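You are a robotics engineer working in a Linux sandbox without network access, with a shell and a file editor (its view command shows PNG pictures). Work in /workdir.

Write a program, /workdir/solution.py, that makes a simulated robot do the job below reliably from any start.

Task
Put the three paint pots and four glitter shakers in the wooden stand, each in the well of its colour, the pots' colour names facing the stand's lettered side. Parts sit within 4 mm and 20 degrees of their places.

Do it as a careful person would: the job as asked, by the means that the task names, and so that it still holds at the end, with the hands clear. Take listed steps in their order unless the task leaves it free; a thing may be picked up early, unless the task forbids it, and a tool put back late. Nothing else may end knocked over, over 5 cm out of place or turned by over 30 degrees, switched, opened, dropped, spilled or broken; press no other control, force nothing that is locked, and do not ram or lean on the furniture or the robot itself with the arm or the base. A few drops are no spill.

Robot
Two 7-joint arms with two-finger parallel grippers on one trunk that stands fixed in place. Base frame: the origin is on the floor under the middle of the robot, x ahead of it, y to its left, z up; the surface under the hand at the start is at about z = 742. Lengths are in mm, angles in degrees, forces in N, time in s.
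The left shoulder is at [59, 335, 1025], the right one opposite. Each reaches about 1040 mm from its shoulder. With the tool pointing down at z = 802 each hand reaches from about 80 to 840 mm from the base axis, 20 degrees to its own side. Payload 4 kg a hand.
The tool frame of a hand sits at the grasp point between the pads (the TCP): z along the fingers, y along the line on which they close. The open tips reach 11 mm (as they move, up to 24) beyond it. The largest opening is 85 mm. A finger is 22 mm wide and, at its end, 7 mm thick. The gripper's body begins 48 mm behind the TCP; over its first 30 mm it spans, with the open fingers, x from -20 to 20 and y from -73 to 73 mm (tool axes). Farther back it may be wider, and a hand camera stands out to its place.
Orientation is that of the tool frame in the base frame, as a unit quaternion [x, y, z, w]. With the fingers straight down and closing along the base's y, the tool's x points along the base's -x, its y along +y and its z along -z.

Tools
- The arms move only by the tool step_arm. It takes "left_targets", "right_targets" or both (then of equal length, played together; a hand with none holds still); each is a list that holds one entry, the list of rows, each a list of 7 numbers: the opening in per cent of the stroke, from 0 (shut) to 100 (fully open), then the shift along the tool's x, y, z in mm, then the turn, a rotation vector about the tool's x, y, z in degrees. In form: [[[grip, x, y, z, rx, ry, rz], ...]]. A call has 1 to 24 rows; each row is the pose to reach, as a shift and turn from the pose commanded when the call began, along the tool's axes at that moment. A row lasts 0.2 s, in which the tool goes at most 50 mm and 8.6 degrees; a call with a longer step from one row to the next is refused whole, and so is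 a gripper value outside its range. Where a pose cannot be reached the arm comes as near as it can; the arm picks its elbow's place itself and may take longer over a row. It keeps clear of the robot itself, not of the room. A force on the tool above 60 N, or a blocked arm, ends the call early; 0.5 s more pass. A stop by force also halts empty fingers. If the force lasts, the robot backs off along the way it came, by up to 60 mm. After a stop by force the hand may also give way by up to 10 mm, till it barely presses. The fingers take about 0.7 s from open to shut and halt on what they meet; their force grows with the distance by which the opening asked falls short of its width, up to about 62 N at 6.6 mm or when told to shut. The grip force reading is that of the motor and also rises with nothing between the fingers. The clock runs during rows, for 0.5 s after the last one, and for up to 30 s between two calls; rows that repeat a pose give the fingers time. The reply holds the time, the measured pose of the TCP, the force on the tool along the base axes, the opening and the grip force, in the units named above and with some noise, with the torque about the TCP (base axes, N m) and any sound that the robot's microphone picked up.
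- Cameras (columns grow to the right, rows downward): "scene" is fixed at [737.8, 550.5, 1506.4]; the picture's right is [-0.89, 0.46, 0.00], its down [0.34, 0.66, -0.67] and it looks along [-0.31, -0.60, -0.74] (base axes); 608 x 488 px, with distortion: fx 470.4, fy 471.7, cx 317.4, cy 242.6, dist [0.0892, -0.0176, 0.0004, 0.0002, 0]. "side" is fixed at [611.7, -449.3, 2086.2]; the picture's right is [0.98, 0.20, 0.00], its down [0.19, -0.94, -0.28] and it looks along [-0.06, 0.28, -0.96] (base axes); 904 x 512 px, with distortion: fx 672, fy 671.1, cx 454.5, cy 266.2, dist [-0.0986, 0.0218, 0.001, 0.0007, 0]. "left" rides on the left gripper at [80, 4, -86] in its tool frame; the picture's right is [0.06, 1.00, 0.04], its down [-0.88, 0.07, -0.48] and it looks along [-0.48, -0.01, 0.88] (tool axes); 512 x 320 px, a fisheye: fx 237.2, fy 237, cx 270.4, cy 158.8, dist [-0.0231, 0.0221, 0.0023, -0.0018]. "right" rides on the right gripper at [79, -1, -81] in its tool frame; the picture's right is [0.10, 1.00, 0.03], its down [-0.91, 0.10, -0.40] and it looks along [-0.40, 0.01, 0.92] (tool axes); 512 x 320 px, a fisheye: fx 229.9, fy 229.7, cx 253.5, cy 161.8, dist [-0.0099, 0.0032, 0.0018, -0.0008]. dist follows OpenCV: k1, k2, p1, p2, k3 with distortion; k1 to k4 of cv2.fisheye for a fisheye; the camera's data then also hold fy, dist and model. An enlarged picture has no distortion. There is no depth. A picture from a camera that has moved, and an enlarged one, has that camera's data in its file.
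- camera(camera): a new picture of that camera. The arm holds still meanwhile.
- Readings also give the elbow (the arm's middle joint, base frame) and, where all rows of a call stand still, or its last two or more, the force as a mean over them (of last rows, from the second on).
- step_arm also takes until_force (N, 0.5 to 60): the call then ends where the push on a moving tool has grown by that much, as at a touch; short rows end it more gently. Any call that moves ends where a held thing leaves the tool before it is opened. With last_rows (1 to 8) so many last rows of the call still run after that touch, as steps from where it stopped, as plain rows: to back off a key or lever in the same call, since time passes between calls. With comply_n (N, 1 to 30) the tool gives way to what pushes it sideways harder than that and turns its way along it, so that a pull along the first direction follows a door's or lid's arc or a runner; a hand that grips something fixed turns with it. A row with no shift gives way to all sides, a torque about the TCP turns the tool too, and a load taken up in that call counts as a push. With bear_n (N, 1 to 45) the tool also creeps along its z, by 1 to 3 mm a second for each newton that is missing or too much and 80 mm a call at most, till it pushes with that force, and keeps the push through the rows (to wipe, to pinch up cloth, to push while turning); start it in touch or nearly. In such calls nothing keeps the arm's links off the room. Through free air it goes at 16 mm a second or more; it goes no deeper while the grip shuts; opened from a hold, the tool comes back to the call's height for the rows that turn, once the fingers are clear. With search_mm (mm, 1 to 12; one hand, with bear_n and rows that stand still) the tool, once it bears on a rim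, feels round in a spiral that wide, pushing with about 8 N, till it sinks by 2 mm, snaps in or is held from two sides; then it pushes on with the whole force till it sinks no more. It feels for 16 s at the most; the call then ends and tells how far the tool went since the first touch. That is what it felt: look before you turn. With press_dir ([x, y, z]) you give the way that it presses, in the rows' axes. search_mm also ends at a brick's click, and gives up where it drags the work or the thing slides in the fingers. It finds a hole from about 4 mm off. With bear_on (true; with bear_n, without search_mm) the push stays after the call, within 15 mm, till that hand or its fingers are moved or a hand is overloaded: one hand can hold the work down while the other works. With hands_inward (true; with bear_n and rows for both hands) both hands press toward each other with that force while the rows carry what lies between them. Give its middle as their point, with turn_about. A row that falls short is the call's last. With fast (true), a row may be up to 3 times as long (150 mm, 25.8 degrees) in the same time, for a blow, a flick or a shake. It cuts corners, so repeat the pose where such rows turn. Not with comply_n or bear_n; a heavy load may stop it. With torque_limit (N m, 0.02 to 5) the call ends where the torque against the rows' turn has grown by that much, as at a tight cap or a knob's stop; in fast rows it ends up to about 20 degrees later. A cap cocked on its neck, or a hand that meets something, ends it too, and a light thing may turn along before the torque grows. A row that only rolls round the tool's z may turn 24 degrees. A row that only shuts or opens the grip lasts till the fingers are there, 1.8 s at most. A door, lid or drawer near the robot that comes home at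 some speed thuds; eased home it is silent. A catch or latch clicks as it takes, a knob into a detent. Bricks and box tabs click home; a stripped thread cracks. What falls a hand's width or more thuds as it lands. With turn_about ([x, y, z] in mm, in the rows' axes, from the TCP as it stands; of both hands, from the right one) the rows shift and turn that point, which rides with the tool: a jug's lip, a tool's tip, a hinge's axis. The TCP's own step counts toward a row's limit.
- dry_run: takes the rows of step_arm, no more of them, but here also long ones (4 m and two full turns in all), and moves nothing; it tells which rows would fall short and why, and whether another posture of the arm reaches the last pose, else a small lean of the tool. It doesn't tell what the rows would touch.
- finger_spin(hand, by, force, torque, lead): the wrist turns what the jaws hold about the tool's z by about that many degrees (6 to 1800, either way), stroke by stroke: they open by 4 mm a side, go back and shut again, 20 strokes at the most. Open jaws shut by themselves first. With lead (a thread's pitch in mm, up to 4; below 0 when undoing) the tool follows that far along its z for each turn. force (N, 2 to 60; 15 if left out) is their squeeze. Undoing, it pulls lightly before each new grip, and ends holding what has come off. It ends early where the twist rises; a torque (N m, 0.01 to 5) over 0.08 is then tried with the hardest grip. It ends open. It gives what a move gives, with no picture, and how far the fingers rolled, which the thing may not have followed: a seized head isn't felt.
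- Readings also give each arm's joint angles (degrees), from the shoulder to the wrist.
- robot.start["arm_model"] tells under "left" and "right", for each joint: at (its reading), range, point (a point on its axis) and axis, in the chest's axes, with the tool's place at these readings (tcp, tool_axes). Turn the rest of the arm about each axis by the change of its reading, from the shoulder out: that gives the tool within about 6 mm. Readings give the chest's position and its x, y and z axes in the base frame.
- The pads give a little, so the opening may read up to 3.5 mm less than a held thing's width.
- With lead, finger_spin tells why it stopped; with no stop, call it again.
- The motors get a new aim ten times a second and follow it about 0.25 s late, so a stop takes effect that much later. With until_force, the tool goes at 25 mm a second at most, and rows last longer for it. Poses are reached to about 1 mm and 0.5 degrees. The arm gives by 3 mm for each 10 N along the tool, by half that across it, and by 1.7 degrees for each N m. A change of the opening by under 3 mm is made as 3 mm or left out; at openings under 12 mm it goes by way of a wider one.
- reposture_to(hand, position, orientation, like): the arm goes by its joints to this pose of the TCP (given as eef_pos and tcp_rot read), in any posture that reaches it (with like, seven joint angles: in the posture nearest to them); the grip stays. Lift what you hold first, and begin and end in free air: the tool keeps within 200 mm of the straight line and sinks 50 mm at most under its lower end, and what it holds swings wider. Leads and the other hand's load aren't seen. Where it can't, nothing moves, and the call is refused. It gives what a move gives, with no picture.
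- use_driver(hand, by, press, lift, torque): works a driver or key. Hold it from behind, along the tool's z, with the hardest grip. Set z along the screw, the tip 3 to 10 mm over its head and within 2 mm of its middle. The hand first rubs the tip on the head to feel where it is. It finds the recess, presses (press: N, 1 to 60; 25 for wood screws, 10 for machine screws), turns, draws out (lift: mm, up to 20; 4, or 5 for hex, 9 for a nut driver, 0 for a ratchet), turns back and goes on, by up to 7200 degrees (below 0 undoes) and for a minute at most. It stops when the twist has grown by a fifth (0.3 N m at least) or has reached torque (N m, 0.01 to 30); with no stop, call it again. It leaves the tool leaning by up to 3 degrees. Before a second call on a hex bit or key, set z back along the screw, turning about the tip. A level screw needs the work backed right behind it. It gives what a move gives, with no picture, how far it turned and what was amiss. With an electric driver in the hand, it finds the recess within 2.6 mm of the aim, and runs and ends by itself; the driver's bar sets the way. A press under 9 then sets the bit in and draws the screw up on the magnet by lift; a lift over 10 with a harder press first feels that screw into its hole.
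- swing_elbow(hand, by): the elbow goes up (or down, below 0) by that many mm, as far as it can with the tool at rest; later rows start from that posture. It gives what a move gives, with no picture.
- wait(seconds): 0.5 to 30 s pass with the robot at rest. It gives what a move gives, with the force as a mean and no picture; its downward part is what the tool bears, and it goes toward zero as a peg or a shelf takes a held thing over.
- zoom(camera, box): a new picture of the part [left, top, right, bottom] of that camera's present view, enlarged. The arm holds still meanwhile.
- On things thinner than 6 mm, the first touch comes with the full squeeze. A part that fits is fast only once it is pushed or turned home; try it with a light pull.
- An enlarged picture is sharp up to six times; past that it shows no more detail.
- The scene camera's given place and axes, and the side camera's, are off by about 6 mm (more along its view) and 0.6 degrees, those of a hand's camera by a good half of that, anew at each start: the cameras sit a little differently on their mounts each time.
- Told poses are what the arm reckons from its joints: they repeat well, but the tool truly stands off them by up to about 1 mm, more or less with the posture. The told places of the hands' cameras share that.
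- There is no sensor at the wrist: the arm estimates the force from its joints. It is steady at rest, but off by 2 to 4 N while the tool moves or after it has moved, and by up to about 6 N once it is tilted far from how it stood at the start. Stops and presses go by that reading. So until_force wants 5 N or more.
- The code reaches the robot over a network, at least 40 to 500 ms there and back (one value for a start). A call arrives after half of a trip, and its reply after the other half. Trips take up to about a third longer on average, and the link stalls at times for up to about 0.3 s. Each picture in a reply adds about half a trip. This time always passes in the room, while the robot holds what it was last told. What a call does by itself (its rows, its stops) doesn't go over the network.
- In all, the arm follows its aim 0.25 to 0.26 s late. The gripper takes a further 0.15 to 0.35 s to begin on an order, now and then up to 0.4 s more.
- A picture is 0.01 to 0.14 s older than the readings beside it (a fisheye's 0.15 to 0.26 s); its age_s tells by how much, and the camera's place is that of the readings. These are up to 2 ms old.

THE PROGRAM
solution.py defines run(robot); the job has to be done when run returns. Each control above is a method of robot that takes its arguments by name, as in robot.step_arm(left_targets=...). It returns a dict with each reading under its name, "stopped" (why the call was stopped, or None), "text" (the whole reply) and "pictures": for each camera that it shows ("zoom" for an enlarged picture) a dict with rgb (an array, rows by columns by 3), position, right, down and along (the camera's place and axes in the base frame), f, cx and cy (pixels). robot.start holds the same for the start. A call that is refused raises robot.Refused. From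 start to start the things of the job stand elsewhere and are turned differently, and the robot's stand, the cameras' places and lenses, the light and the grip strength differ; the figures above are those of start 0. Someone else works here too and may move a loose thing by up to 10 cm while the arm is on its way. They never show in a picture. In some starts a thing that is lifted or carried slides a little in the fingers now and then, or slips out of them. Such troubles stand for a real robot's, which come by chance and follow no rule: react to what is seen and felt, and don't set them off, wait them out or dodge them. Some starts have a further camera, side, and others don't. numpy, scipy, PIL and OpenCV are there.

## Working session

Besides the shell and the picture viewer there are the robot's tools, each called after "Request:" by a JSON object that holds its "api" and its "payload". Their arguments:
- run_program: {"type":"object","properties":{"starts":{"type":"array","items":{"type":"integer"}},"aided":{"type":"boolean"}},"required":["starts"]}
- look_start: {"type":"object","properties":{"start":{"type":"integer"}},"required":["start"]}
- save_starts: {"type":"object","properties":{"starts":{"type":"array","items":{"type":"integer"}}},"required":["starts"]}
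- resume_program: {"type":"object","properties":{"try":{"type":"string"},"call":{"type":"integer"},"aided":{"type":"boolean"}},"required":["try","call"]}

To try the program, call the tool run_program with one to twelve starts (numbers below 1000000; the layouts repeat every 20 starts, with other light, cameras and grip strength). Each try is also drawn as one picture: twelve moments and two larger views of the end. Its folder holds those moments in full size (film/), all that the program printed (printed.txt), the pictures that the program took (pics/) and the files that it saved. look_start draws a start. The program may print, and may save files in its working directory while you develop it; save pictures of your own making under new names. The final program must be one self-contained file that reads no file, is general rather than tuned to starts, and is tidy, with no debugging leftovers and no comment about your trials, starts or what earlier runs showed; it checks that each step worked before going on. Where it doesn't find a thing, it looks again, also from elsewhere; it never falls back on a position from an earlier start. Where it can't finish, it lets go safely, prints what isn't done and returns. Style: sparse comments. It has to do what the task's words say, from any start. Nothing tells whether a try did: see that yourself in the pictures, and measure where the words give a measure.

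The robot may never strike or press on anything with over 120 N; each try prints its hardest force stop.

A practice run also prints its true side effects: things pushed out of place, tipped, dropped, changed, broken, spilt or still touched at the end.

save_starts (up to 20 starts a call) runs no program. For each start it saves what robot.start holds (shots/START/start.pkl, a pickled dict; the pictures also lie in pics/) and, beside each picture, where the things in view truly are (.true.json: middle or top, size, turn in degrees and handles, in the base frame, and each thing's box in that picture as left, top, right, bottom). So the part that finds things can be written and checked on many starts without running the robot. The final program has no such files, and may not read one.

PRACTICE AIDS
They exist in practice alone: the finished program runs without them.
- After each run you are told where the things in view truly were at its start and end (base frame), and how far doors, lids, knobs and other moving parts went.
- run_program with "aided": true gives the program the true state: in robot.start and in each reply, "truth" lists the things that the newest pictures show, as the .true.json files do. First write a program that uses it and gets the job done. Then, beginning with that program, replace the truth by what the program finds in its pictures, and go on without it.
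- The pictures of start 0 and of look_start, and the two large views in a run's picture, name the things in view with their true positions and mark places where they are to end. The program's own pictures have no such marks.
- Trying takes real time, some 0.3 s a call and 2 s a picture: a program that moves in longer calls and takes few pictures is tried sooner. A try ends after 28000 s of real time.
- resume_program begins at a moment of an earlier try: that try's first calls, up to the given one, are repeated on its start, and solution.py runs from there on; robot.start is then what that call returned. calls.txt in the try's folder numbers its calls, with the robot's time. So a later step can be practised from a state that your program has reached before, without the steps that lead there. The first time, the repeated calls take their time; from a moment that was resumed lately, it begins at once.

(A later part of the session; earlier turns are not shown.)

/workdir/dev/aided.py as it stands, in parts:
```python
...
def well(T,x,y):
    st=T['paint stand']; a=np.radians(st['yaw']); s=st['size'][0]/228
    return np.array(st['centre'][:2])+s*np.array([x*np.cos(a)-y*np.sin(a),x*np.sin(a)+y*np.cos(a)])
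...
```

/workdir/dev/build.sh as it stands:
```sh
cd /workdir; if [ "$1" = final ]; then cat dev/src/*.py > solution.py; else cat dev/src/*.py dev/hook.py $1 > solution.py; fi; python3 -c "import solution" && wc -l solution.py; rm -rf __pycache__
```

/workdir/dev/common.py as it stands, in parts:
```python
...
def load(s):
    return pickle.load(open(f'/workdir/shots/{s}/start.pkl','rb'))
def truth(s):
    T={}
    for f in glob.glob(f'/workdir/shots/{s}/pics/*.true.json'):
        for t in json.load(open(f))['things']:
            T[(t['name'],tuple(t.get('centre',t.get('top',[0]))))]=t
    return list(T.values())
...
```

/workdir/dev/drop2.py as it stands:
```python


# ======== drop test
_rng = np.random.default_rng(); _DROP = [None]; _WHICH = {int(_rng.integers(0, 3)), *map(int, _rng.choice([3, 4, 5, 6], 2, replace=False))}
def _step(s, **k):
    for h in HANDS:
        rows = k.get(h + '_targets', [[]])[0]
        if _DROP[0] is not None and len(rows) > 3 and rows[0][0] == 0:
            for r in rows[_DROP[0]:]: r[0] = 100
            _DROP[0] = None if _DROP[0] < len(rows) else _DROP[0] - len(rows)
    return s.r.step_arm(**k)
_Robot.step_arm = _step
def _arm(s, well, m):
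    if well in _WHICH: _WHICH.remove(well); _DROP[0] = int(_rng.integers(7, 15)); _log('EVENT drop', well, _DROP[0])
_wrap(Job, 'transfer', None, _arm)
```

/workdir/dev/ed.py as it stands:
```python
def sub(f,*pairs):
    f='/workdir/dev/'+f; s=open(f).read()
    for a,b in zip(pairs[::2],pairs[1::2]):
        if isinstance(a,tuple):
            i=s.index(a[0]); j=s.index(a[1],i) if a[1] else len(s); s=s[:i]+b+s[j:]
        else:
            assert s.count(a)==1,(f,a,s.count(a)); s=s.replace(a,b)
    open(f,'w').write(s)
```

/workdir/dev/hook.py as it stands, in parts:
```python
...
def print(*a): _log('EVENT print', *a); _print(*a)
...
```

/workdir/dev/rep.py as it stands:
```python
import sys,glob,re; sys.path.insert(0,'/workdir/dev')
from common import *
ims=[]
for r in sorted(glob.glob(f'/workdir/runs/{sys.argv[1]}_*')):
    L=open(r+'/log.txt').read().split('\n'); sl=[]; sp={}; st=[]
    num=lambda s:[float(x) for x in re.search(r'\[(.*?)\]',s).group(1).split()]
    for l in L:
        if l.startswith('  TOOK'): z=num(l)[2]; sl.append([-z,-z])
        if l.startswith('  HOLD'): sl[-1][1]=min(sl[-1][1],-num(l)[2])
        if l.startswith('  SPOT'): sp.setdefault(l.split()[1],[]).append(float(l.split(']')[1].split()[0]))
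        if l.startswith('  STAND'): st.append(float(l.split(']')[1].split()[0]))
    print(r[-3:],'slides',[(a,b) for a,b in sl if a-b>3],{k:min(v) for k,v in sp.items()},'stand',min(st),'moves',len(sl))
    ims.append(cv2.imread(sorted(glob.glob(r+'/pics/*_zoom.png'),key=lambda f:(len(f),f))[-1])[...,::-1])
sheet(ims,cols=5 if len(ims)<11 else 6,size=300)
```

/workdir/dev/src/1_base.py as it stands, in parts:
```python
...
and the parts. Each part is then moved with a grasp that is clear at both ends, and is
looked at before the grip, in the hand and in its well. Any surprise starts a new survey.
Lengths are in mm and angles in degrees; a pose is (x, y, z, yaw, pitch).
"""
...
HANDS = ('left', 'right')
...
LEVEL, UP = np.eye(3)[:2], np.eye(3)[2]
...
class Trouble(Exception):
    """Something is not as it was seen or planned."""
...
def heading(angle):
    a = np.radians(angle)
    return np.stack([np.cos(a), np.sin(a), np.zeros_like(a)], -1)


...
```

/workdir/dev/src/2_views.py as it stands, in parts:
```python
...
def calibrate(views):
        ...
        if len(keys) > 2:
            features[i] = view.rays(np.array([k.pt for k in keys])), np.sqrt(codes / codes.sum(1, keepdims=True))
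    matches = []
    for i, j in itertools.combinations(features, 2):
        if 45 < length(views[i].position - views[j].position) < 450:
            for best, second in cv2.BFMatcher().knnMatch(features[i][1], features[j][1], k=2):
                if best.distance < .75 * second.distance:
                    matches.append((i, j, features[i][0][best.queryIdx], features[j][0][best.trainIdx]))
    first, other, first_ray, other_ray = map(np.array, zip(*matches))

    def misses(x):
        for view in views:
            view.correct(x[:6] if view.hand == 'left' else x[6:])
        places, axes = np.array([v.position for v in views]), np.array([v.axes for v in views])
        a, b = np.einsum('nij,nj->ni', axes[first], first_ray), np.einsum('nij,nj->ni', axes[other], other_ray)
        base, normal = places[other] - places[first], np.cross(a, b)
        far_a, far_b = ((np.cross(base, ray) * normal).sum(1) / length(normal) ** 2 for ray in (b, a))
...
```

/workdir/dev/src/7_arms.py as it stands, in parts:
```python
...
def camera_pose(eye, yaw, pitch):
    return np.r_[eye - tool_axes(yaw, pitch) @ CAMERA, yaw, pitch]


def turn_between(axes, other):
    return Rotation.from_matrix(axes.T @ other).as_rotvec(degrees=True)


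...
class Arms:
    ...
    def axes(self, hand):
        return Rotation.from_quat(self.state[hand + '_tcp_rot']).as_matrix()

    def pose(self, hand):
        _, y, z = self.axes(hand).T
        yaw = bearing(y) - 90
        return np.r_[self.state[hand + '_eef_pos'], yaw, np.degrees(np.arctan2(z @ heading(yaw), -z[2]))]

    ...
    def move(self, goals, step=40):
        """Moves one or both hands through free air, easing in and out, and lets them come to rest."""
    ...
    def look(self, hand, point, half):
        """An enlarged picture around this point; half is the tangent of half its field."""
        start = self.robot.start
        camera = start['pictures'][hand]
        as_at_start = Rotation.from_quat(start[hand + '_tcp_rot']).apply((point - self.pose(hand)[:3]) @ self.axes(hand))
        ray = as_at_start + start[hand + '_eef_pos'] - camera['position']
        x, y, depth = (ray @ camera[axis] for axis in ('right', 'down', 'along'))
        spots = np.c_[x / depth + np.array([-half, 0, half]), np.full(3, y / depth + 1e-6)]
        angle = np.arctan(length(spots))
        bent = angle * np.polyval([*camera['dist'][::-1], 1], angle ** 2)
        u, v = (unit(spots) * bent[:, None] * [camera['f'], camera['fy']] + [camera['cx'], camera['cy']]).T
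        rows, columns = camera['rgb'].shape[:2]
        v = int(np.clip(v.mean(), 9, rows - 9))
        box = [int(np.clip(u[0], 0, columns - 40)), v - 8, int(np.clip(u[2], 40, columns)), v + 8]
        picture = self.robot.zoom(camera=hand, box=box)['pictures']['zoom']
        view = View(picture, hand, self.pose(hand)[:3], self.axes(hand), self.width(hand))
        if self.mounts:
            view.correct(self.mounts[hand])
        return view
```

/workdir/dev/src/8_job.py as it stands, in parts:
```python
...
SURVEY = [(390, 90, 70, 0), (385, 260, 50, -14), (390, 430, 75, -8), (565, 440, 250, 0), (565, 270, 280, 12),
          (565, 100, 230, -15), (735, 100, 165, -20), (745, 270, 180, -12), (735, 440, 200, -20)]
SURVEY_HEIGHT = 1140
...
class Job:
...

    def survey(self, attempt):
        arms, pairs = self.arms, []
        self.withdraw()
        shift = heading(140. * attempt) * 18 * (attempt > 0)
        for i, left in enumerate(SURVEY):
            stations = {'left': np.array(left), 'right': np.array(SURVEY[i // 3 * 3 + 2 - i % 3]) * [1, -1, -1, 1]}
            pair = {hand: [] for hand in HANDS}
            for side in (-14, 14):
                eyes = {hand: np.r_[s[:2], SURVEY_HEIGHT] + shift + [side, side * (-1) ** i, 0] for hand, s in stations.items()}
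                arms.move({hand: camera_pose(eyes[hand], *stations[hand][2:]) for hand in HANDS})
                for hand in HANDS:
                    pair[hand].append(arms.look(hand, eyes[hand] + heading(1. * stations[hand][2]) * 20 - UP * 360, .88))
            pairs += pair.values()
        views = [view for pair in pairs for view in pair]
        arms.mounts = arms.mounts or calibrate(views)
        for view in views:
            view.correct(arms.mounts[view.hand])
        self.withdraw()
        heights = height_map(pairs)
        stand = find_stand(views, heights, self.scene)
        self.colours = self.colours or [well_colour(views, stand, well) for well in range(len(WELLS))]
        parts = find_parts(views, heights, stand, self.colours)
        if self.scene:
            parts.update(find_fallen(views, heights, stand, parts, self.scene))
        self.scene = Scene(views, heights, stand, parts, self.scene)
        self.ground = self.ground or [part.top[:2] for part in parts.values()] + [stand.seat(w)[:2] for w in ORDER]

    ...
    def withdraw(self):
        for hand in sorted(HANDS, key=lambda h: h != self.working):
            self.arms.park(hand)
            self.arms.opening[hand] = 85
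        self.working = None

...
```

Request:
{"api": "run_program", "payload": {"starts": [6210,334,335,336,337,338], "aided": true}}

```text
start 6210: the program ran to its end; ended at 533 s after 312 calls; force stops 0; side effects: none; picture: runs/015_start6210/film.png
truly, at the start (base frame, mm): paint stand middle [480.0, 11.0, 758.0], turned -78.0 degrees; pot of red paint middle [509.0, 310.0, 758.0], turned 33.0 degrees; pot of white paint middle [542.0, 456.0, 758.0], turned 99.0 degrees; pot of purple paint middle [620.0, 350.0, 758.0], turned 74.0 degrees; pink glitter shaker middle [332.0, -324.0, 772.0], turned 108.0 degrees; teal glitter shaker middle [294.0, -134.0, 772.0], turned 72.0 degrees; gold glitter shaker middle [309.0, -52.0, 772.0], turned -57.0 degrees; black glitter shaker middle [280.0, -243.0, 772.0], turned -122.0 degrees; bottle cap middle [557.0, -139.0, 850.0], turned -139.0 degrees; bottle cap middle [457.0, -243.0, 850.0], turned -84.0 degrees; bottle cap middle [539.0, -304.0, 850.0], turned -31.0 degrees; bottle cap middle [609.0, -255.0, 850.0], turned -47.0 degrees; bottle of green paint middle [557.0, -139.0, 794.0], turned -139.0 degrees; bottle of orange paint middle [457.0, -243.0, 794.0], turned -84.0 degrees; bottle of yellow paint middle [539.0, -304.0, 794.0], turned -31.0 degrees; wooden stirring stick middle [492.0, 212.0, 806.0], turned 10.0 degrees
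truly, at the end (base frame, mm): paint stand middle [480.0, 11.0, 758.0], turned -78.0 degrees; pot of red paint middle [438.0, 79.0, 766.0], turned -78.0 degrees; pot of white paint middle [453.0, 6.0, 766.0], turned -78.0 degrees; pot of purple paint middle [468.0, -68.0, 766.0], turned -85.0 degrees; pink glitter shaker middle [497.0, 100.0, 798.0], turned 86.0 degrees; teal glitter shaker middle [509.0, 46.0, 798.0], turned 72.0 degrees; gold glitter shaker middle [520.0, -10.0, 798.0], turned -57.0 degrees; black glitter shaker middle [531.0, -63.0, 798.0], turned 175.0 degrees; mixing beaker middle [402.0, 514.0, 783.0], turned -61.0 degrees; turntable plate middle [515.0, -421.0, 783.0], turned to -0.0 degrees (shut 0.0, open 360.0); bottle cap middle [539.0, -304.0, 850.0], turned -31.0 degrees; used-up paint tub middle [482.0, -595.0, 748.0], turned 18.0 degrees; painting turntable middle [515.0, -421.0, 754.0], turned -26.0 degrees; bottle cap middle [457.0, -243.0, 850.0], turned -84.0 degrees; bottle of yellow paint middle [539.0, -304.0, 794.0], turned -31.0 degrees; bottle cap middle [609.0, -255.0, 850.0], turned -47.0 degrees
truly, parts that move: turntable plate turns from 0 (shut) to 360 (open) degrees: -0 at the start, -0 to -0 on the way, -0 at the end; ink pad lid turns from 0 (shut) to 180 (open) degrees: -0 at the start, -0 to -0 on the way, -0 at the end
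inject stand 2 [ 4.8 -3.6  0. ]
inject part 1 [28.2 48.4  0. ]
Looking again: the pot is not where it was

start 334: the program ran to its end; ended at 815 s after 399 calls; force stops 0; side effects: none; picture: runs/015_start334/film.png
truly, at the start (base frame, mm): paint stand middle [545.0, -84.0, 755.0], turned -80.0 degrees; pot of red paint middle [683.0, 278.0, 755.0], turned 15.0 degrees; pot of white paint middle [550.0, 417.0, 755.0], turned 87.0 degrees; pot of purple paint middle [419.0, -194.0, 755.0], turned -171.0 degrees; gold glitter shaker middle [522.0, 220.0, 769.0], turned 152.0 degrees; pink glitter shaker middle [445.0, -366.0, 769.0], turned 104.0 degrees; teal glitter shaker middle [453.0, -485.0, 769.0], turned 140.0 degrees; black glitter shaker middle [376.0, -252.0, 769.0], turned 138.0 degrees; wooden stirring stick middle [662.0, 110.0, 802.0], turned -42.0 degrees; bottle cap middle [558.0, -305.0, 847.0], turned -71.0 degrees; pot lid middle [683.0, 278.0, 778.0], turned 15.0 degrees; pot lid middle [419.0, -194.0, 778.0], turned -171.0 degrees; pot lid middle [550.0, 417.0, 778.0], turned 87.0 degrees; brush jar middle [662.0, 96.0, 786.0], turned -51.0 degrees; bottle cap middle [632.0, -230.0, 847.0], turned -60.0 degrees; bottle cap middle [538.0, -397.0, 847.0], turned -134.0 degrees
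truly, at the end (base frame, mm): paint stand middle [545.0, -84.0, 755.0], turned -80.0 degrees; pot of red paint middle [505.0, -16.0, 763.0], turned -77.0 degrees; pot of white paint middle [518.0, -90.0, 763.0], turned -82.0 degrees; pot of purple paint middle [531.0, -164.0, 763.0], turned -81.0 degrees; gold glitter shaker middle [564.0, 4.0, 795.0], turned 152.0 degrees; pink glitter shaker middle [575.0, -50.0, 795.0], turned 85.0 degrees; teal glitter shaker middle [585.0, -106.0, 795.0], turned 140.0 degrees; black glitter shaker middle [595.0, -160.0, 795.0], turned 138.0 degrees; bottle cap middle [538.0, -397.0, 847.0], turned -134.0 degrees; bottle cap middle [645.0, -416.0, 847.0], turned -84.0 degrees; bottle cap middle [558.0, -305.0, 847.0], turned -71.0 degrees; bottle of yellow paint middle [538.0, -397.0, 792.0], turned -134.0 degrees; turntable plate middle [635.0, -571.0, 777.0], turned to 0.0 degrees (shut 0.0, open 360.0); bottle of blue paint middle [645.0, -416.0, 792.0], turned -84.0 degrees; bottle of orange paint middle [558.0, -305.0, 792.0], turned -71.0 degrees; painting turntable middle [635.0, -571.0, 750.0], turned 46.0 degrees
truly, parts that move: turntable plate turns from 0 (shut) to 360 (open) degrees: 0 at the start, 0 to 0 on the way, 0 at the end
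inject part 2 [-41.8 -37.3   0. ]
Looking again: the pot is not where it was
inject stand 3 [-31.7  14.9   0. ]
Looking again: the stand is not where it was

start 335: the program ran to its end; ended at 732 s after 395 calls; force stops 0; side effects: none; picture: runs/015_start335/film.png
truly, at the start (base frame, mm): paint stand middle [646.0, -76.0, 768.0], turned -95.0 degrees; pot of red paint middle [695.0, 274.0, 768.0], turned -175.0 degrees; pot of white paint middle [797.0, 267.0, 768.0], turned 39.0 degrees; pot of purple paint middle [692.0, 396.0, 768.0], turned 47.0 degrees; gold glitter shaker middle [553.0, -303.0, 782.0], turned 21.0 degrees; teal glitter shaker middle [512.0, 11.0, 782.0], turned -98.0 degrees; pink glitter shaker middle [519.0, -401.0, 782.0], turned -46.0 degrees; black glitter shaker middle [618.0, -296.0, 782.0], turned -88.0 degrees; bottle cap middle [674.0, -421.0, 860.0], turned -113.0 degrees; bottle cap middle [677.0, -313.0, 860.0], turned -88.0 degrees; bottle cap middle [661.0, -236.0, 860.0], turned -120.0 degrees; bottle of yellow paint middle [674.0, -421.0, 805.0], turned -113.0 degrees; bottle of orange paint middle [677.0, -313.0, 805.0], turned -88.0 degrees; bottle cap middle [757.0, -412.0, 860.0], turned -31.0 degrees; bottle of green paint middle [661.0, -236.0, 805.0], turned -120.0 degrees; bottle of blue paint middle [757.0, -412.0, 805.0], turned -31.0 degrees
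truly, at the end (base frame, mm): paint stand middle [646.0, -76.0, 768.0], turned -95.0 degrees; pot of red paint middle [625.0, 1.0, 776.0], turned -97.0 degrees; pot of white paint middle [618.0, -74.0, 776.0], turned -97.0 degrees; pot of purple paint middle [611.0, -148.0, 776.0], turned -97.0 degrees; gold glitter shaker middle [688.0, 4.0, 808.0], turned 39.0 degrees; teal glitter shaker middle [683.0, -52.0, 808.0], turned -98.0 degrees; pink glitter shaker middle [678.0, -107.0, 808.0], turned -46.0 degrees; black glitter shaker middle [673.0, -163.0, 808.0], turned -30.0 degrees; bottle cap middle [674.0, -421.0, 860.0], turned -113.0 degrees; bottle cap middle [677.0, -313.0, 860.0], turned -88.0 degrees; bottle of yellow paint middle [674.0, -421.0, 805.0], turned -113.0 degrees; bottle cap middle [757.0, -412.0, 860.0], turned -31.0 degrees; turntable plate middle [707.0, -545.0, 791.0], turned to -0.0 degrees (shut 0.0, open 360.0); bottle cap middle [661.0, -236.0, 860.0], turned -120.0 degrees; bottle of orange paint middle [677.0, -313.0, 805.0], turned -88.0 degrees; painting turntable middle [707.0, -545.0, 763.0], turned -44.0 degrees
truly, parts that move: turntable plate turns from 0 (shut) to 360 (open) degrees: -0 at the start, -0 to -0 on the way, -0 at the end
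inject stand 0 [11.4 33.1  0. ]
Looking again: the stand is not where it was
inject part 4 [-11.8   2.1   0. ]
Looking again: the shaker is not where it was

start 336: the program ran to its end; ended at 705 s after 383 calls; force stops 0; side effects: none; picture: runs/015_start336/film.png
truly, at the start (base frame, mm): paint stand middle [559.0, -68.0, 771.0], turned -81.0 degrees; pot of red paint middle [513.0, -473.0, 771.0], turned 65.0 degrees; pot of white paint middle [679.0, 352.0, 771.0], turned -13.0 degrees; pot of purple paint middle [739.0, 252.0, 771.0], turned -7.0 degrees; teal glitter shaker middle [509.0, -225.0, 786.0], turned -129.0 degrees; pink glitter shaker middle [433.0, -330.0, 786.0], turned -100.0 degrees; gold glitter shaker middle [620.0, 250.0, 786.0], turned 14.0 degrees; black glitter shaker middle [400.0, -125.0, 786.0], turned -63.0 degrees; bottle cap middle [566.0, -292.0, 861.0], turned -96.0 degrees; bottle cap middle [663.0, -219.0, 861.0], turned -63.0 degrees; wooden stirring stick middle [627.0, 176.0, 817.0], turned -18.0 degrees; bottle cap middle [555.0, -366.0, 861.0], turned -74.0 degrees; brush jar middle [634.0, 163.0, 800.0], turned -27.0 degrees; bottle of orange paint middle [566.0, -292.0, 806.0], turned -96.0 degrees; bottle of green paint middle [663.0, -219.0, 806.0], turned -63.0 degrees; bottle of yellow paint middle [555.0, -366.0, 806.0], turned -74.0 degrees
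truly, at the end (base frame, mm): paint stand middle [559.0, -68.0, 771.0], turned -81.0 degrees; pot of red paint middle [521.0, 0.0, 780.0], turned -81.0 degrees; pot of white paint middle [531.0, -71.0, 780.0], turned -79.0 degrees; pot of purple paint middle [545.0, -144.0, 780.0], turned -87.0 degrees; teal glitter shaker middle [580.0, 19.0, 814.0], turned -130.0 degrees; pink glitter shaker middle [590.0, -36.0, 814.0], turned -100.0 degrees; gold glitter shaker middle [597.0, -89.0, 814.0], turned 15.0 degrees; black glitter shaker middle [606.0, -144.0, 814.0], turned -54.0 degrees; bottle cap middle [555.0, -366.0, 861.0], turned -74.0 degrees; turntable plate middle [585.0, -559.0, 794.0], turned to -0.0 degrees (shut 0.0, open 360.0); mixing beaker middle [347.0, -545.0, 794.0], turned -97.0 degrees; bottle cap middle [566.0, -292.0, 861.0], turned -96.0 degrees; bottle cap middle [673.0, -390.0, 861.0], turned -65.0 degrees; bottle of yellow paint middle [555.0, -366.0, 806.0], turned -74.0 degrees; painting turntable middle [585.0, -559.0, 765.0], turned -18.0 degrees; bottle of orange paint middle [566.0, -292.0, 806.0], turned -96.0 degrees
truly, parts that move: turntable plate turns from 0 (shut) to 360 (open) degrees: -0 at the start, -0 to -0 on the way, -0 at the end
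inject stand 2 [-11.7  16.2   0. ]
Looking again: the stand is not where it was
inject part 4 [34.9 -2.7  0. ]
Looking again: the shaker is not where it was

start 337: the program ran to its end; ended at 713 s after 395 calls; force stops 0; side effects: none; picture: runs/015_start337/film.png
truly, at the start (base frame, mm): paint stand middle [518.0, -110.0, 756.0], turned -87.0 degrees; pot of red paint middle [557.0, 186.0, 756.0], turned -69.0 degrees; pot of white paint middle [676.0, 186.0, 756.0], turned -9.0 degrees; pot of purple paint middle [612.0, 328.0, 756.0], turned 59.0 degrees; teal glitter shaker middle [330.0, -347.0, 770.0], turned 95.0 degrees; pink glitter shaker middle [369.0, -183.0, 770.0], turned -94.0 degrees; gold glitter shaker middle [443.0, -274.0, 770.0], turned 90.0 degrees; black glitter shaker middle [349.0, -233.0, 770.0], turned 16.0 degrees; bottle cap middle [474.0, -360.0, 848.0], turned -101.0 degrees; bottle cap middle [564.0, -355.0, 848.0], turned -48.0 degrees; bottle cap middle [513.0, -443.0, 848.0], turned -136.0 degrees; bottle cap middle [568.0, -274.0, 848.0], turned -142.0 degrees; bottle of orange paint middle [474.0, -360.0, 792.0], turned -101.0 degrees; bottle of blue paint middle [564.0, -355.0, 792.0], turned -48.0 degrees; bottle of yellow paint middle [513.0, -443.0, 792.0], turned -136.0 degrees; wooden stirring stick middle [624.0, 37.0, 806.0], turned 50.0 degrees
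truly, at the end (base frame, mm): paint stand middle [518.0, -110.0, 756.0], turned -87.0 degrees; pot of red paint middle [487.0, -36.0, 764.0], turned -87.0 degrees; pot of white paint middle [491.0, -112.0, 764.0], turned -83.0 degrees; pot of purple paint middle [494.0, -186.0, 764.0], turned -88.0 degrees; teal glitter shaker middle [548.0, -23.0, 796.0], turned 41.0 degrees; pink glitter shaker middle [552.0, -79.0, 796.0], turned -80.0 degrees; gold glitter shaker middle [554.0, -136.0, 796.0], turned 91.0 degrees; black glitter shaker middle [558.0, -192.0, 796.0], turned 16.0 degrees; bottle cap middle [513.0, -443.0, 848.0], turned -136.0 degrees; bottle cap middle [474.0, -360.0, 848.0], turned -101.0 degrees; bottle cap middle [564.0, -355.0, 848.0], turned -48.0 degrees; bottle of yellow paint middle [513.0, -443.0, 792.0], turned -136.0 degrees; bottle of orange paint middle [474.0, -360.0, 792.0], turned -101.0 degrees; bottle cap middle [568.0, -274.0, 848.0], turned -142.0 degrees; turntable plate middle [553.0, -644.0, 780.0], turned to -0.0 degrees (shut 0.0, open 360.0); bottle of blue paint middle [564.0, -355.0, 792.0], turned -48.0 degrees
truly, parts that move: turntable plate turns from 0 (shut) to 360 (open) degrees: -0 at the start, -0 to -0 on the way, -0 at the end
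inject stand 2 [40.  39.2  0. ]
Looking again: the stand is not where it was
inject part 1 [-70.   26.8   0. ]
Looking again: the pot is not where it was

start 338: the program ran to its end; ended at 649 s after 329 calls; force stops 0; side effects: none; picture: runs/015_start338/film.png
truly, at the start (base frame, mm): paint stand middle [600.0, 6.0, 764.0], turned -105.0 degrees; pot of red paint middle [588.0, 280.0, 764.0], turned -129.0 degrees; pot of white paint middle [607.0, 441.0, 764.0], turned -78.0 degrees; pot of purple paint middle [712.0, 338.0, 764.0], turned 12.0 degrees; teal glitter shaker middle [490.0, -295.0, 777.0], turned 87.0 degrees; gold glitter shaker middle [545.0, -125.0, 777.0], turned 106.0 degrees; pink glitter shaker middle [470.0, -233.0, 777.0], turned -122.0 degrees; black glitter shaker middle [467.0, -27.0, 777.0], turned -47.0 degrees; pot lid middle [588.0, 280.0, 785.0], turned -129.0 degrees; bottle cap middle [614.0, -239.0, 856.0], turned -54.0 degrees; wooden stirring stick middle [669.0, 208.0, 816.0], turned 15.0 degrees; bottle cap middle [643.0, -175.0, 856.0], turned -103.0 degrees; bottle cap middle [661.0, -334.0, 856.0], turned -59.0 degrees; brush jar middle [682.0, 199.0, 799.0], turned 6.0 degrees; bottle cap middle [686.0, -235.0, 856.0], turned -60.0 degrees; bottle of orange paint middle [614.0, -239.0, 801.0], turned -54.0 degrees
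truly, at the end (base frame, mm): paint stand middle [600.0, 6.0, 764.0], turned -105.0 degrees; pot of red paint middle [594.0, 82.0, 771.0], turned -108.0 degrees; pot of white paint middle [574.0, 13.0, 771.0], turned -106.0 degrees; pot of purple paint middle [556.0, -54.0, 771.0], turned -108.0 degrees; teal glitter shaker middle [652.0, 74.0, 802.0], turned 52.0 degrees; gold glitter shaker middle [639.0, 23.0, 802.0], turned 109.0 degrees; pink glitter shaker middle [626.0, -28.0, 802.0], turned -122.0 degrees; black glitter shaker middle [612.0, -79.0, 802.0], turned -47.0 degrees; bottle cap middle [661.0, -334.0, 856.0], turned -59.0 degrees; bottle cap middle [614.0, -239.0, 856.0], turned -54.0 degrees; bottle of yellow paint middle [661.0, -334.0, 801.0], turned -59.0 degrees; turntable plate middle [717.0, -499.0, 783.0], turned to -0.0 degrees (shut 0.0, open 360.0); used-up paint tub middle [670.0, -601.0, 755.0], turned 24.0 degrees; bottle cap middle [686.0, -235.0, 856.0], turned -60.0 degrees; painting turntable middle [717.0, -499.0, 758.0], turned -16.0 degrees; bottle of orange paint middle [614.0, -239.0, 801.0], turned -54.0 degrees
truly, parts that move: turntable plate turns from 0 (shut) to 360 (open) degrees: -0 at the start, -0 to -0 on the way, -0 at the end
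inject part 5 [ 2.8 -5.3  0. ]
inject stand 6 [10.  17.3  0. ]
Looking again: the stand is not where it was
```

```bash
cd /workdir; ls runs/015_start338 runs/015_start338/film; python3 - <<'E'
import sys,glob,pickle,numpy as np
for r in sorted(glob.glob('runs/015_*')):
    D=pickle.load(open(r+'/d.pkl','rb')); T={t['name']:t for t in D['pics'][-1]['truth']}; s=T['paint stand']; a=np.radians(s['yaw']); R=np.array([[np.cos(a),-np.sin(a)],[np.sin(a),np.cos(a)]]); k=max(s['size'])/228
    W=np.array([(x,-28) for x in (-75,0,75)]+[(x,35) for x in (-84,-28,28,84)])*k@R.T+s['centre'][:2]
    print(r[-4:],s['size'],[(round(float(np.linalg.norm(W-t['centre'][:2],axis=1).min()),1),t['tilt']) for n,t in T.items() if n.startswith('pot of') or n.endswith('shaker')])
E
python3 dev/rep.py 015
```

```text
runs/015_start338:
calls.txt
d.pkl
film
film.png
log.txt
pics
printed.txt
solution.py

runs/015_start338/film:
00_0s.png
01_25s.png
02_52s.png
03_83s.png
04_136s.png
05_178s.png
06_228s.png
07_286s.png
08_355s.png
09_439s.png
10_542s.png
11_649s.png
t334 [228.0, 126.0, 50.0] [(1.2, 0), (1.3, 0), (1.4, 0), (1.2, 0), (0.5, 0), (0.8, 0), (1.1, 0)]
t335 [228.0, 126.0, 50.0] [(0.4, 0), (0.5, 0), (0.6, 0), (0.7, 0), (0.9, 0), (0.4, 0), (0.6, 0)]
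t336 [224.0, 124.0, 54.0] [(0.8, 0), (1.5, 0), (2.0, 0), (0.1, 0), (1.4, 0), (0.8, 0), (0.2, 0)]
t337 [228.0, 126.0, 50.0] [(1.1, 0), (1.1, 0), (0.4, 0), (1.4, 0), (1.3, 0), (0.4, 0), (0.7, 0)]
t338 [215.0, 119.0, 49.0] [(1.5, 0), (0.5, 0), (1.5, 0), (0.4, 0), (0.3, 0), (1.0, 0), (0.6, 0)]
6210 [228.0, 126.0, 50.0] [(1.1, 0), (0.9, 0), (0.3, 0), (0.5, 0), (0.7, 0), (0.9, 0), (1.1, 0)]
334 slides [] {'take': 0.27, 'check_hold': 0.47, 'transfer': 0.56, 'check_stand': 0.58} stand 0.23 moves 8
335 slides [] {'take': 0.12, 'check_hold': 0.56, 'transfer': 0.62, 'check_stand': 0.63} stand 0.21 moves 9
336 slides [] {'take': 0.27, 'check_hold': 0.42, 'transfer': 0.63, 'check_stand': 0.56} stand 0.27 moves 8
337 slides [] {'take': 0.24, 'check_hold': 0.48, 'transfer': 0.53, 'check_stand': 0.58} stand 0.18 moves 8
338 slides [] {'take': 0.64, 'check_hold': 0.6, 'transfer': 0.62, 'check_stand': 0.68} stand 0.3 moves 8
210 slides [] {'take': 0.3, 'check_hold': 0.52, 'transfer': 0.62, 'check_stand': 0.56} stand 0.5 moves 7
```

View /workdir/dev/a.png

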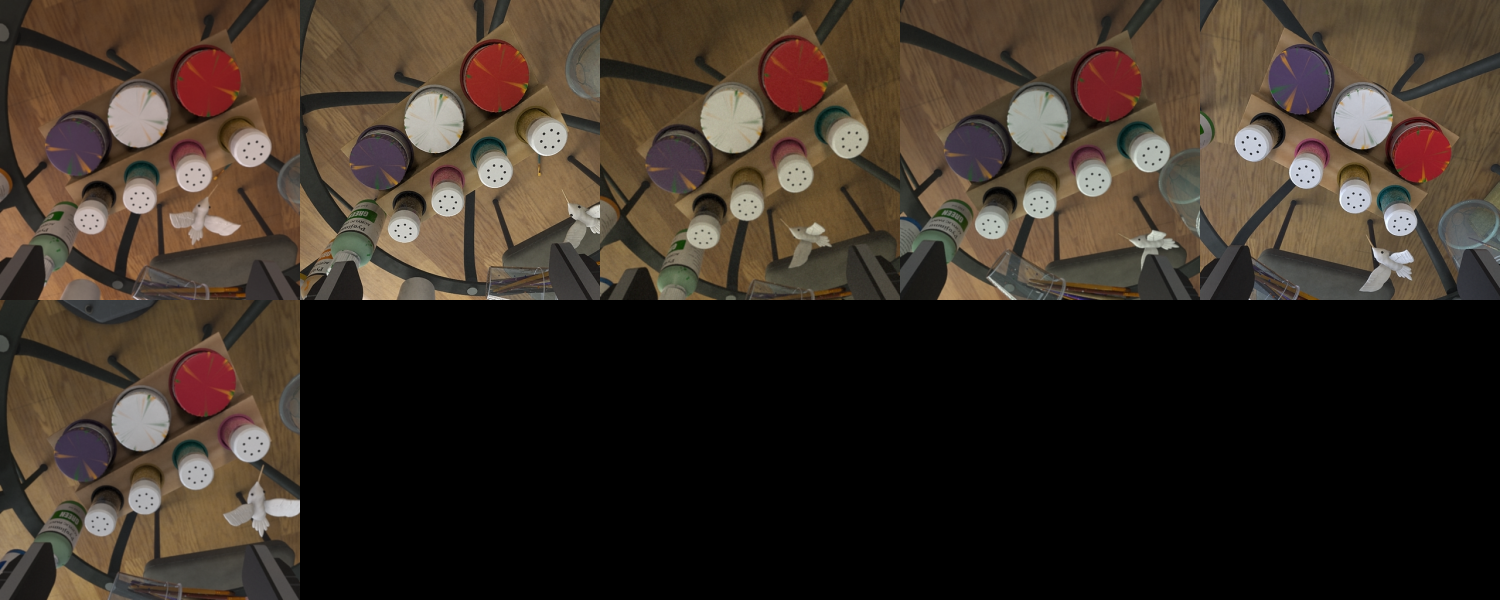

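```bash
cd /workdir; sh dev/build.sh final; awk 'length>120{print FILENAME": "FNR": "$0}' dev/src/*.py; python3 -m pyflakes solution.py 2>&1 | head; python3 - <<'E'
import re,collections
s=open('solution.py').read(); c=collections.Counter(re.findall(r'[A-Za-z_]\w*',s))
print([n for n in re.findall(r'def (\w+)',s)+re.findall(r'\b([A-Z_]{3,})\b',s) if c[n]<2])
E
grep -n "kind.height \* \(stand\|scene.stand\).stretch\|#" solution.py | grep -v "# ---"; sed -n '/def set_upright/,/the order of work/p' solution.py
```

```text
1356 solution.py
dev/src/7_arms.py: 62:             rows = [[min(self.opening[hand] / .85, 100), *((p - place) @ axes), *turn_between(axes, a)] for p, a in frames]
dev/src/7_arms.py: 143:         as_at_start = Rotation.from_quat(start[hand + '_tcp_rot']).apply((point - self.pose(hand)[:3]) @ self.axes(hand))
dev/src/8_job.py: 29:                 eyes = {hand: np.r_[s[:2], SURVEY_HEIGHT] + shift + [side, side * (-1) ** i, 0] for hand, s in stations.items()}
dev/src/8_job.py: 32:                     pair[hand].append(arms.look(hand, eyes[hand] + heading(1. * stations[hand][2]) * 20 - UP * 360, .88))
dev/src/8_job.py: 70:                 best = max(best, (gain * (1.5 if hand == self.working else 1), hand, pose), key=lambda option: option[0])
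dev/src/8_job.py: 283:         poses = [np.r_[middle[:2], scene.table + 255, scene.stand.yaw + turn, 0] for turn in (60, 90, 120, 240, 270, 300)]
python3.13: No module named pyflakes
['INTER_LINEAR', 'BORDER_REPLICATE', 'INTER_NEAREST', 'STEREO_SGBM_MODE_HH', 'MORPH_CLOSE', 'MORPH_DILATE', 'MORPH_CROSS']
42:TIERS = {POT: (-63, 7, 23.5), SHAKER: (7, 63, 50)}  # from y, to y, height
334:    foot = top - UP * kind.height * stand.stretch
445:        for down in np.linspace(10 * lean, part.kind.height * stand.stretch - 10 * lean, 1 + 5 * (lean > 0)):
504:    middle = top - UP * kind.height * stand.stretch / 2
620:# from and to angle (0 is the colour name), from and to height, darkness
650:    # a well's shadow deepens downward; a closing follows it, so that it is not taken for print
682:        # stereo smears a shape into its surroundings: a real thing reaches beyond that fringe
685:        # how the parts and their surroundings looked at first, to find a part again after a fall
1039:# camera x, y, yaw and pitch for the left hand; the right hand mirrors each row of three in reverse
1043:# the middle pot leaves the least room for the fingers, and shakers would stand in the way of all pots
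1205:        hang = kind.height * stand.stretch - (arms.axes(hand) @ self.hold)[2]
    def set_upright(self, well):
        """Takes a stray part to a free spot, where the next survey will find it; False if no grasp is clear."""
        arms, scene, part = self.arms, self.scene, self.scene.parts[well]
        start = Site(scene, well, part.top, part.axis).avoid(self.mishaps)
        move = max(righting_moves(scene, well, start, self.ground), key=lambda m: m.score, default=None)
        if not move or not np.isfinite(move.score):
            return False
        hand, width, height = move.hand, scene.width(part.kind), self.travel_height() + 40
        self.travel(hand, at_height(move.pick, height), width + SLACK + np.clip(move.room - 3, 0, 10))
        self.attempted = [(hand, move.pick)]
        middle = part.top - part.axis * scene.stand.size(part.kind)[2] / 2
        seen, score = fit_pose([arms.look(hand, middle, .4)], part, scene.stand, middle, part.axis)
        if score < POSE_FITS or length(seen.top - part.top) > 9:
            raise Trouble(f'the {part.kind.name} is not where it was')
        arms.lower(hand, move.pick + np.r_[(seen.top - part.top)[:2], 0, 0, 0])
        if arms.pose(hand)[2] > move.pick[2] + 5:
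            raise Trouble('the hand met something on its way down')
        arms.grip(hand, 0)
        try:
            if not self.holds(part.kind):
                raise Trouble(f'the fingers did not close on the {part.kind.name}')
            arms.rise(hand, height, step=20)
            arms.travel(hand, at_height(move.place, height), step=30)
        finally:
            if self.holds(part.kind):
                arms.lower(hand, at_height(arms.pose(hand), scene.table), step=4)
            arms.grip(hand, width + SLACK)
        arms.rise(hand, arms.pose(hand)[2] + 60, step=15)
        return True

    # ---- the order of work
```

```bash
cd /workdir; grep -h "^MOVE" runs/01[0-5]_*/log.txt | awk '{print $(NF-1)}' | sort -n | head -24 | tr '\n' ' '; echo; grep -h "^MOVE" runs/01[0-5]_*/log.txt | wc -l; grep "^MOVE" runs/01[0-5]_*/log.txt | awk '{print $NF, $0}' | sort -n | head -10 | sed 's/  */ /g; s/log.txt:MOVE//' | cut -c1-170; python3 - <<'E'
import sys; sys.path.insert(0,'dev')
from common import *
print([[ (round(t['foot_top_z'][0]),round(t['size'][0])) for t in truth(s) if t['name']=='paint stand'][0] for s in range(20)])
E
```

```text
1.70 3.70 4.50 4.50 4.70 4.89 5.10 5.10 6.50 6.70 6.89 7.50 7.50 8.09 8.50 8.70 8.89 9.09 9.50 9.69 10.09 10.09 10.10 10.89 
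373
-39.88 runs/010_start118/ 1 pot of white paint left [573.7 12.6 789.1 195. -10. ] [560.4 284.5 781.4 48. -10. ] 1.70 -39.88
-29.60 runs/011_start112/ 1 None right [ 465.9 -119.3 735.2 231. -20. ] [ 435.3 -305.2 735.2 240. -20. ] 4.50 -29.60
-24.83 runs/010_start118/ 1 pot of white paint left [606.4 440.9 781.5 90. 0. ] [560. 284. 781.5 90. 0. ] 29.50 -24.83
-24.82 runs/010_start119/ 1 pot of white paint right [ 550.8 -127.1 787.2 159. 0. ] [ 400. -448. 779.2 123. 0. ] 3.70 -24.82
-23.86 runs/010_start112/ 4 gold glitter shaker right [436.2 -61.2 771.2 207. -20. ] [639.5 -96.8 795.3 273. -20. ] 5.10 -23.86
-23.05 runs/010_start115/ 1 pot of white paint left [796. 265. 784.4 180. -20. ] [ 515.1 -223.5 784.4 150. -20. ] 29.50 -23.05
-22.82 runs/010_start115/ 1 pot of white paint left [795.8 265.5 784.4 147. -20. ] [ 515.4 -223.2 784.4 129. -20. ] 17.68 -22.82
-22.73 runs/010_start115/ 1 pot of white paint left [796. 265.6 784.4 162. -20. ] [513.5 -73.1 784.4 117. -20. ] 23.49 -22.73
-22.57 runs/012_start14215/ 1 None left [795.1 266.1 784. 171. -20. ] [ 515.1 -223.5 784. 153. -20. ] 29.50 -22.57
-22.25 runs/010_start115/ 1 pot of white paint left [795.9 264.9 784.4 192. -20. ] [513.2 -74.7 784.4 222. -20. ] 29.50 -22.25
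[(742, 228), (742, 228), (742, 228), (744, 228), (742, 228), (737, 228), (732, 228), (744, 240), (743, 228), (741, 228), (733, 228), (692, 216), (696, 212), (739, 228), (730, 228), (743, 228), (744, 224), (731, 228), (739, 215), (738, 228)]
```

```bash
cd /workdir/dev; python3 - <<'E'
from ed import sub
sub('src/1_base.py',
'''looked at before the grip, in the hand and in its well. Any surprise starts a new survey.
''','''looked at before the grip, in the hand and in its well. Any surprise starts a new survey;
a part that has fallen over is stood up again.
''')
sub('src/2_views.py','''    first, other, first_ray''','''    if len(matches) < 100:
        raise Trouble('the pictures show too little detail')
    first, other, first_ray''')
sub('src/7_arms.py',
'''            rows = [[min(self.opening[hand] / .85, 100), *((p - place) @ axes), *turn_between(axes, a)] for p, a in frames]
''','''            grip = min(self.opening[hand] / .85, 100)
            rows = [[grip, *((p - place) @ axes), *turn_between(axes, a)] for p, a in frames]
''',
('''        as_at_start =''','''        x, y, depth = (ray'''),'''        in_tool = (point - self.pose(hand)[:3]) @ self.axes(hand)
        as_at_start = Rotation.from_quat(start[hand + '_tcp_rot']).apply(in_tool) + start[hand + '_eef_pos']
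        ray = as_at_start - camera['position']
''')
sub('src/8_job.py',
('''    def survey(self''','''        views = [view for pair'''),'''    def stereo_pairs(self, shift):
        pairs = []
        for i, left in enumerate(np.array(SURVEY, float)):
            stations = {'left': left, 'right': np.array([1., -1, -1, 1]) * SURVEY[i // 3 * 3 + 2 - i % 3]}
            pair = {hand: [] for hand in HANDS}
            for side in (-14, 14):
                offset = shift + [side, side * (-1) ** i, SURVEY_HEIGHT]
                eyes = {hand: np.r_[stations[hand][:2], 0] + offset for hand in HANDS}
                self.arms.move({hand: camera_pose(eyes[hand], *stations[hand][2:]) for hand in HANDS})
                for hand in HANDS:
                    below = eyes[hand] + heading(stations[hand][2]) * 20 - UP * 360
                    pair[hand].append(self.arms.look(hand, below, .88))
            pairs += pair.values()
        return pairs

    def survey(self, attempt):
        self.withdraw()
        arms, pairs = self.arms, self.stereo_pairs(heading(140. * attempt) * 18 * (attempt > 0))
''',
'''                best = max(best, (gain * (1.5 if hand == self.working else 1), hand, pose), key=lambda option: option[0])
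''','''                gain *= 1.5 if hand == self.working else 1
                best = max(best, (gain, hand, pose), key=lambda option: option[0])
''',
'''        poses = [np.r_[middle[:2], scene.table + 255, scene.stand.yaw + turn, 0] for turn in (60, 90, 120, 240, 270, 300)]
''','''        yaws = scene.stand.yaw + np.array([60, 90, 120, 240, 270, 300])
        poses = [np.r_[middle[:2], scene.table + 255, yaw, 0] for yaw in yaws]
''')
E
awk 'length>120{print FILENAME": "FNR}' src/*.py; sed -i 's/_WHICH = .*/_WHICH = {int(_rng.choice([0, 1, 1, 2])), int(_rng.integers(3, 7))}/' drop2.py; sh build.sh dev/drop2.py; rm -rf ../runs/00[89]*/pics
```

```text
1454 solution.py
```

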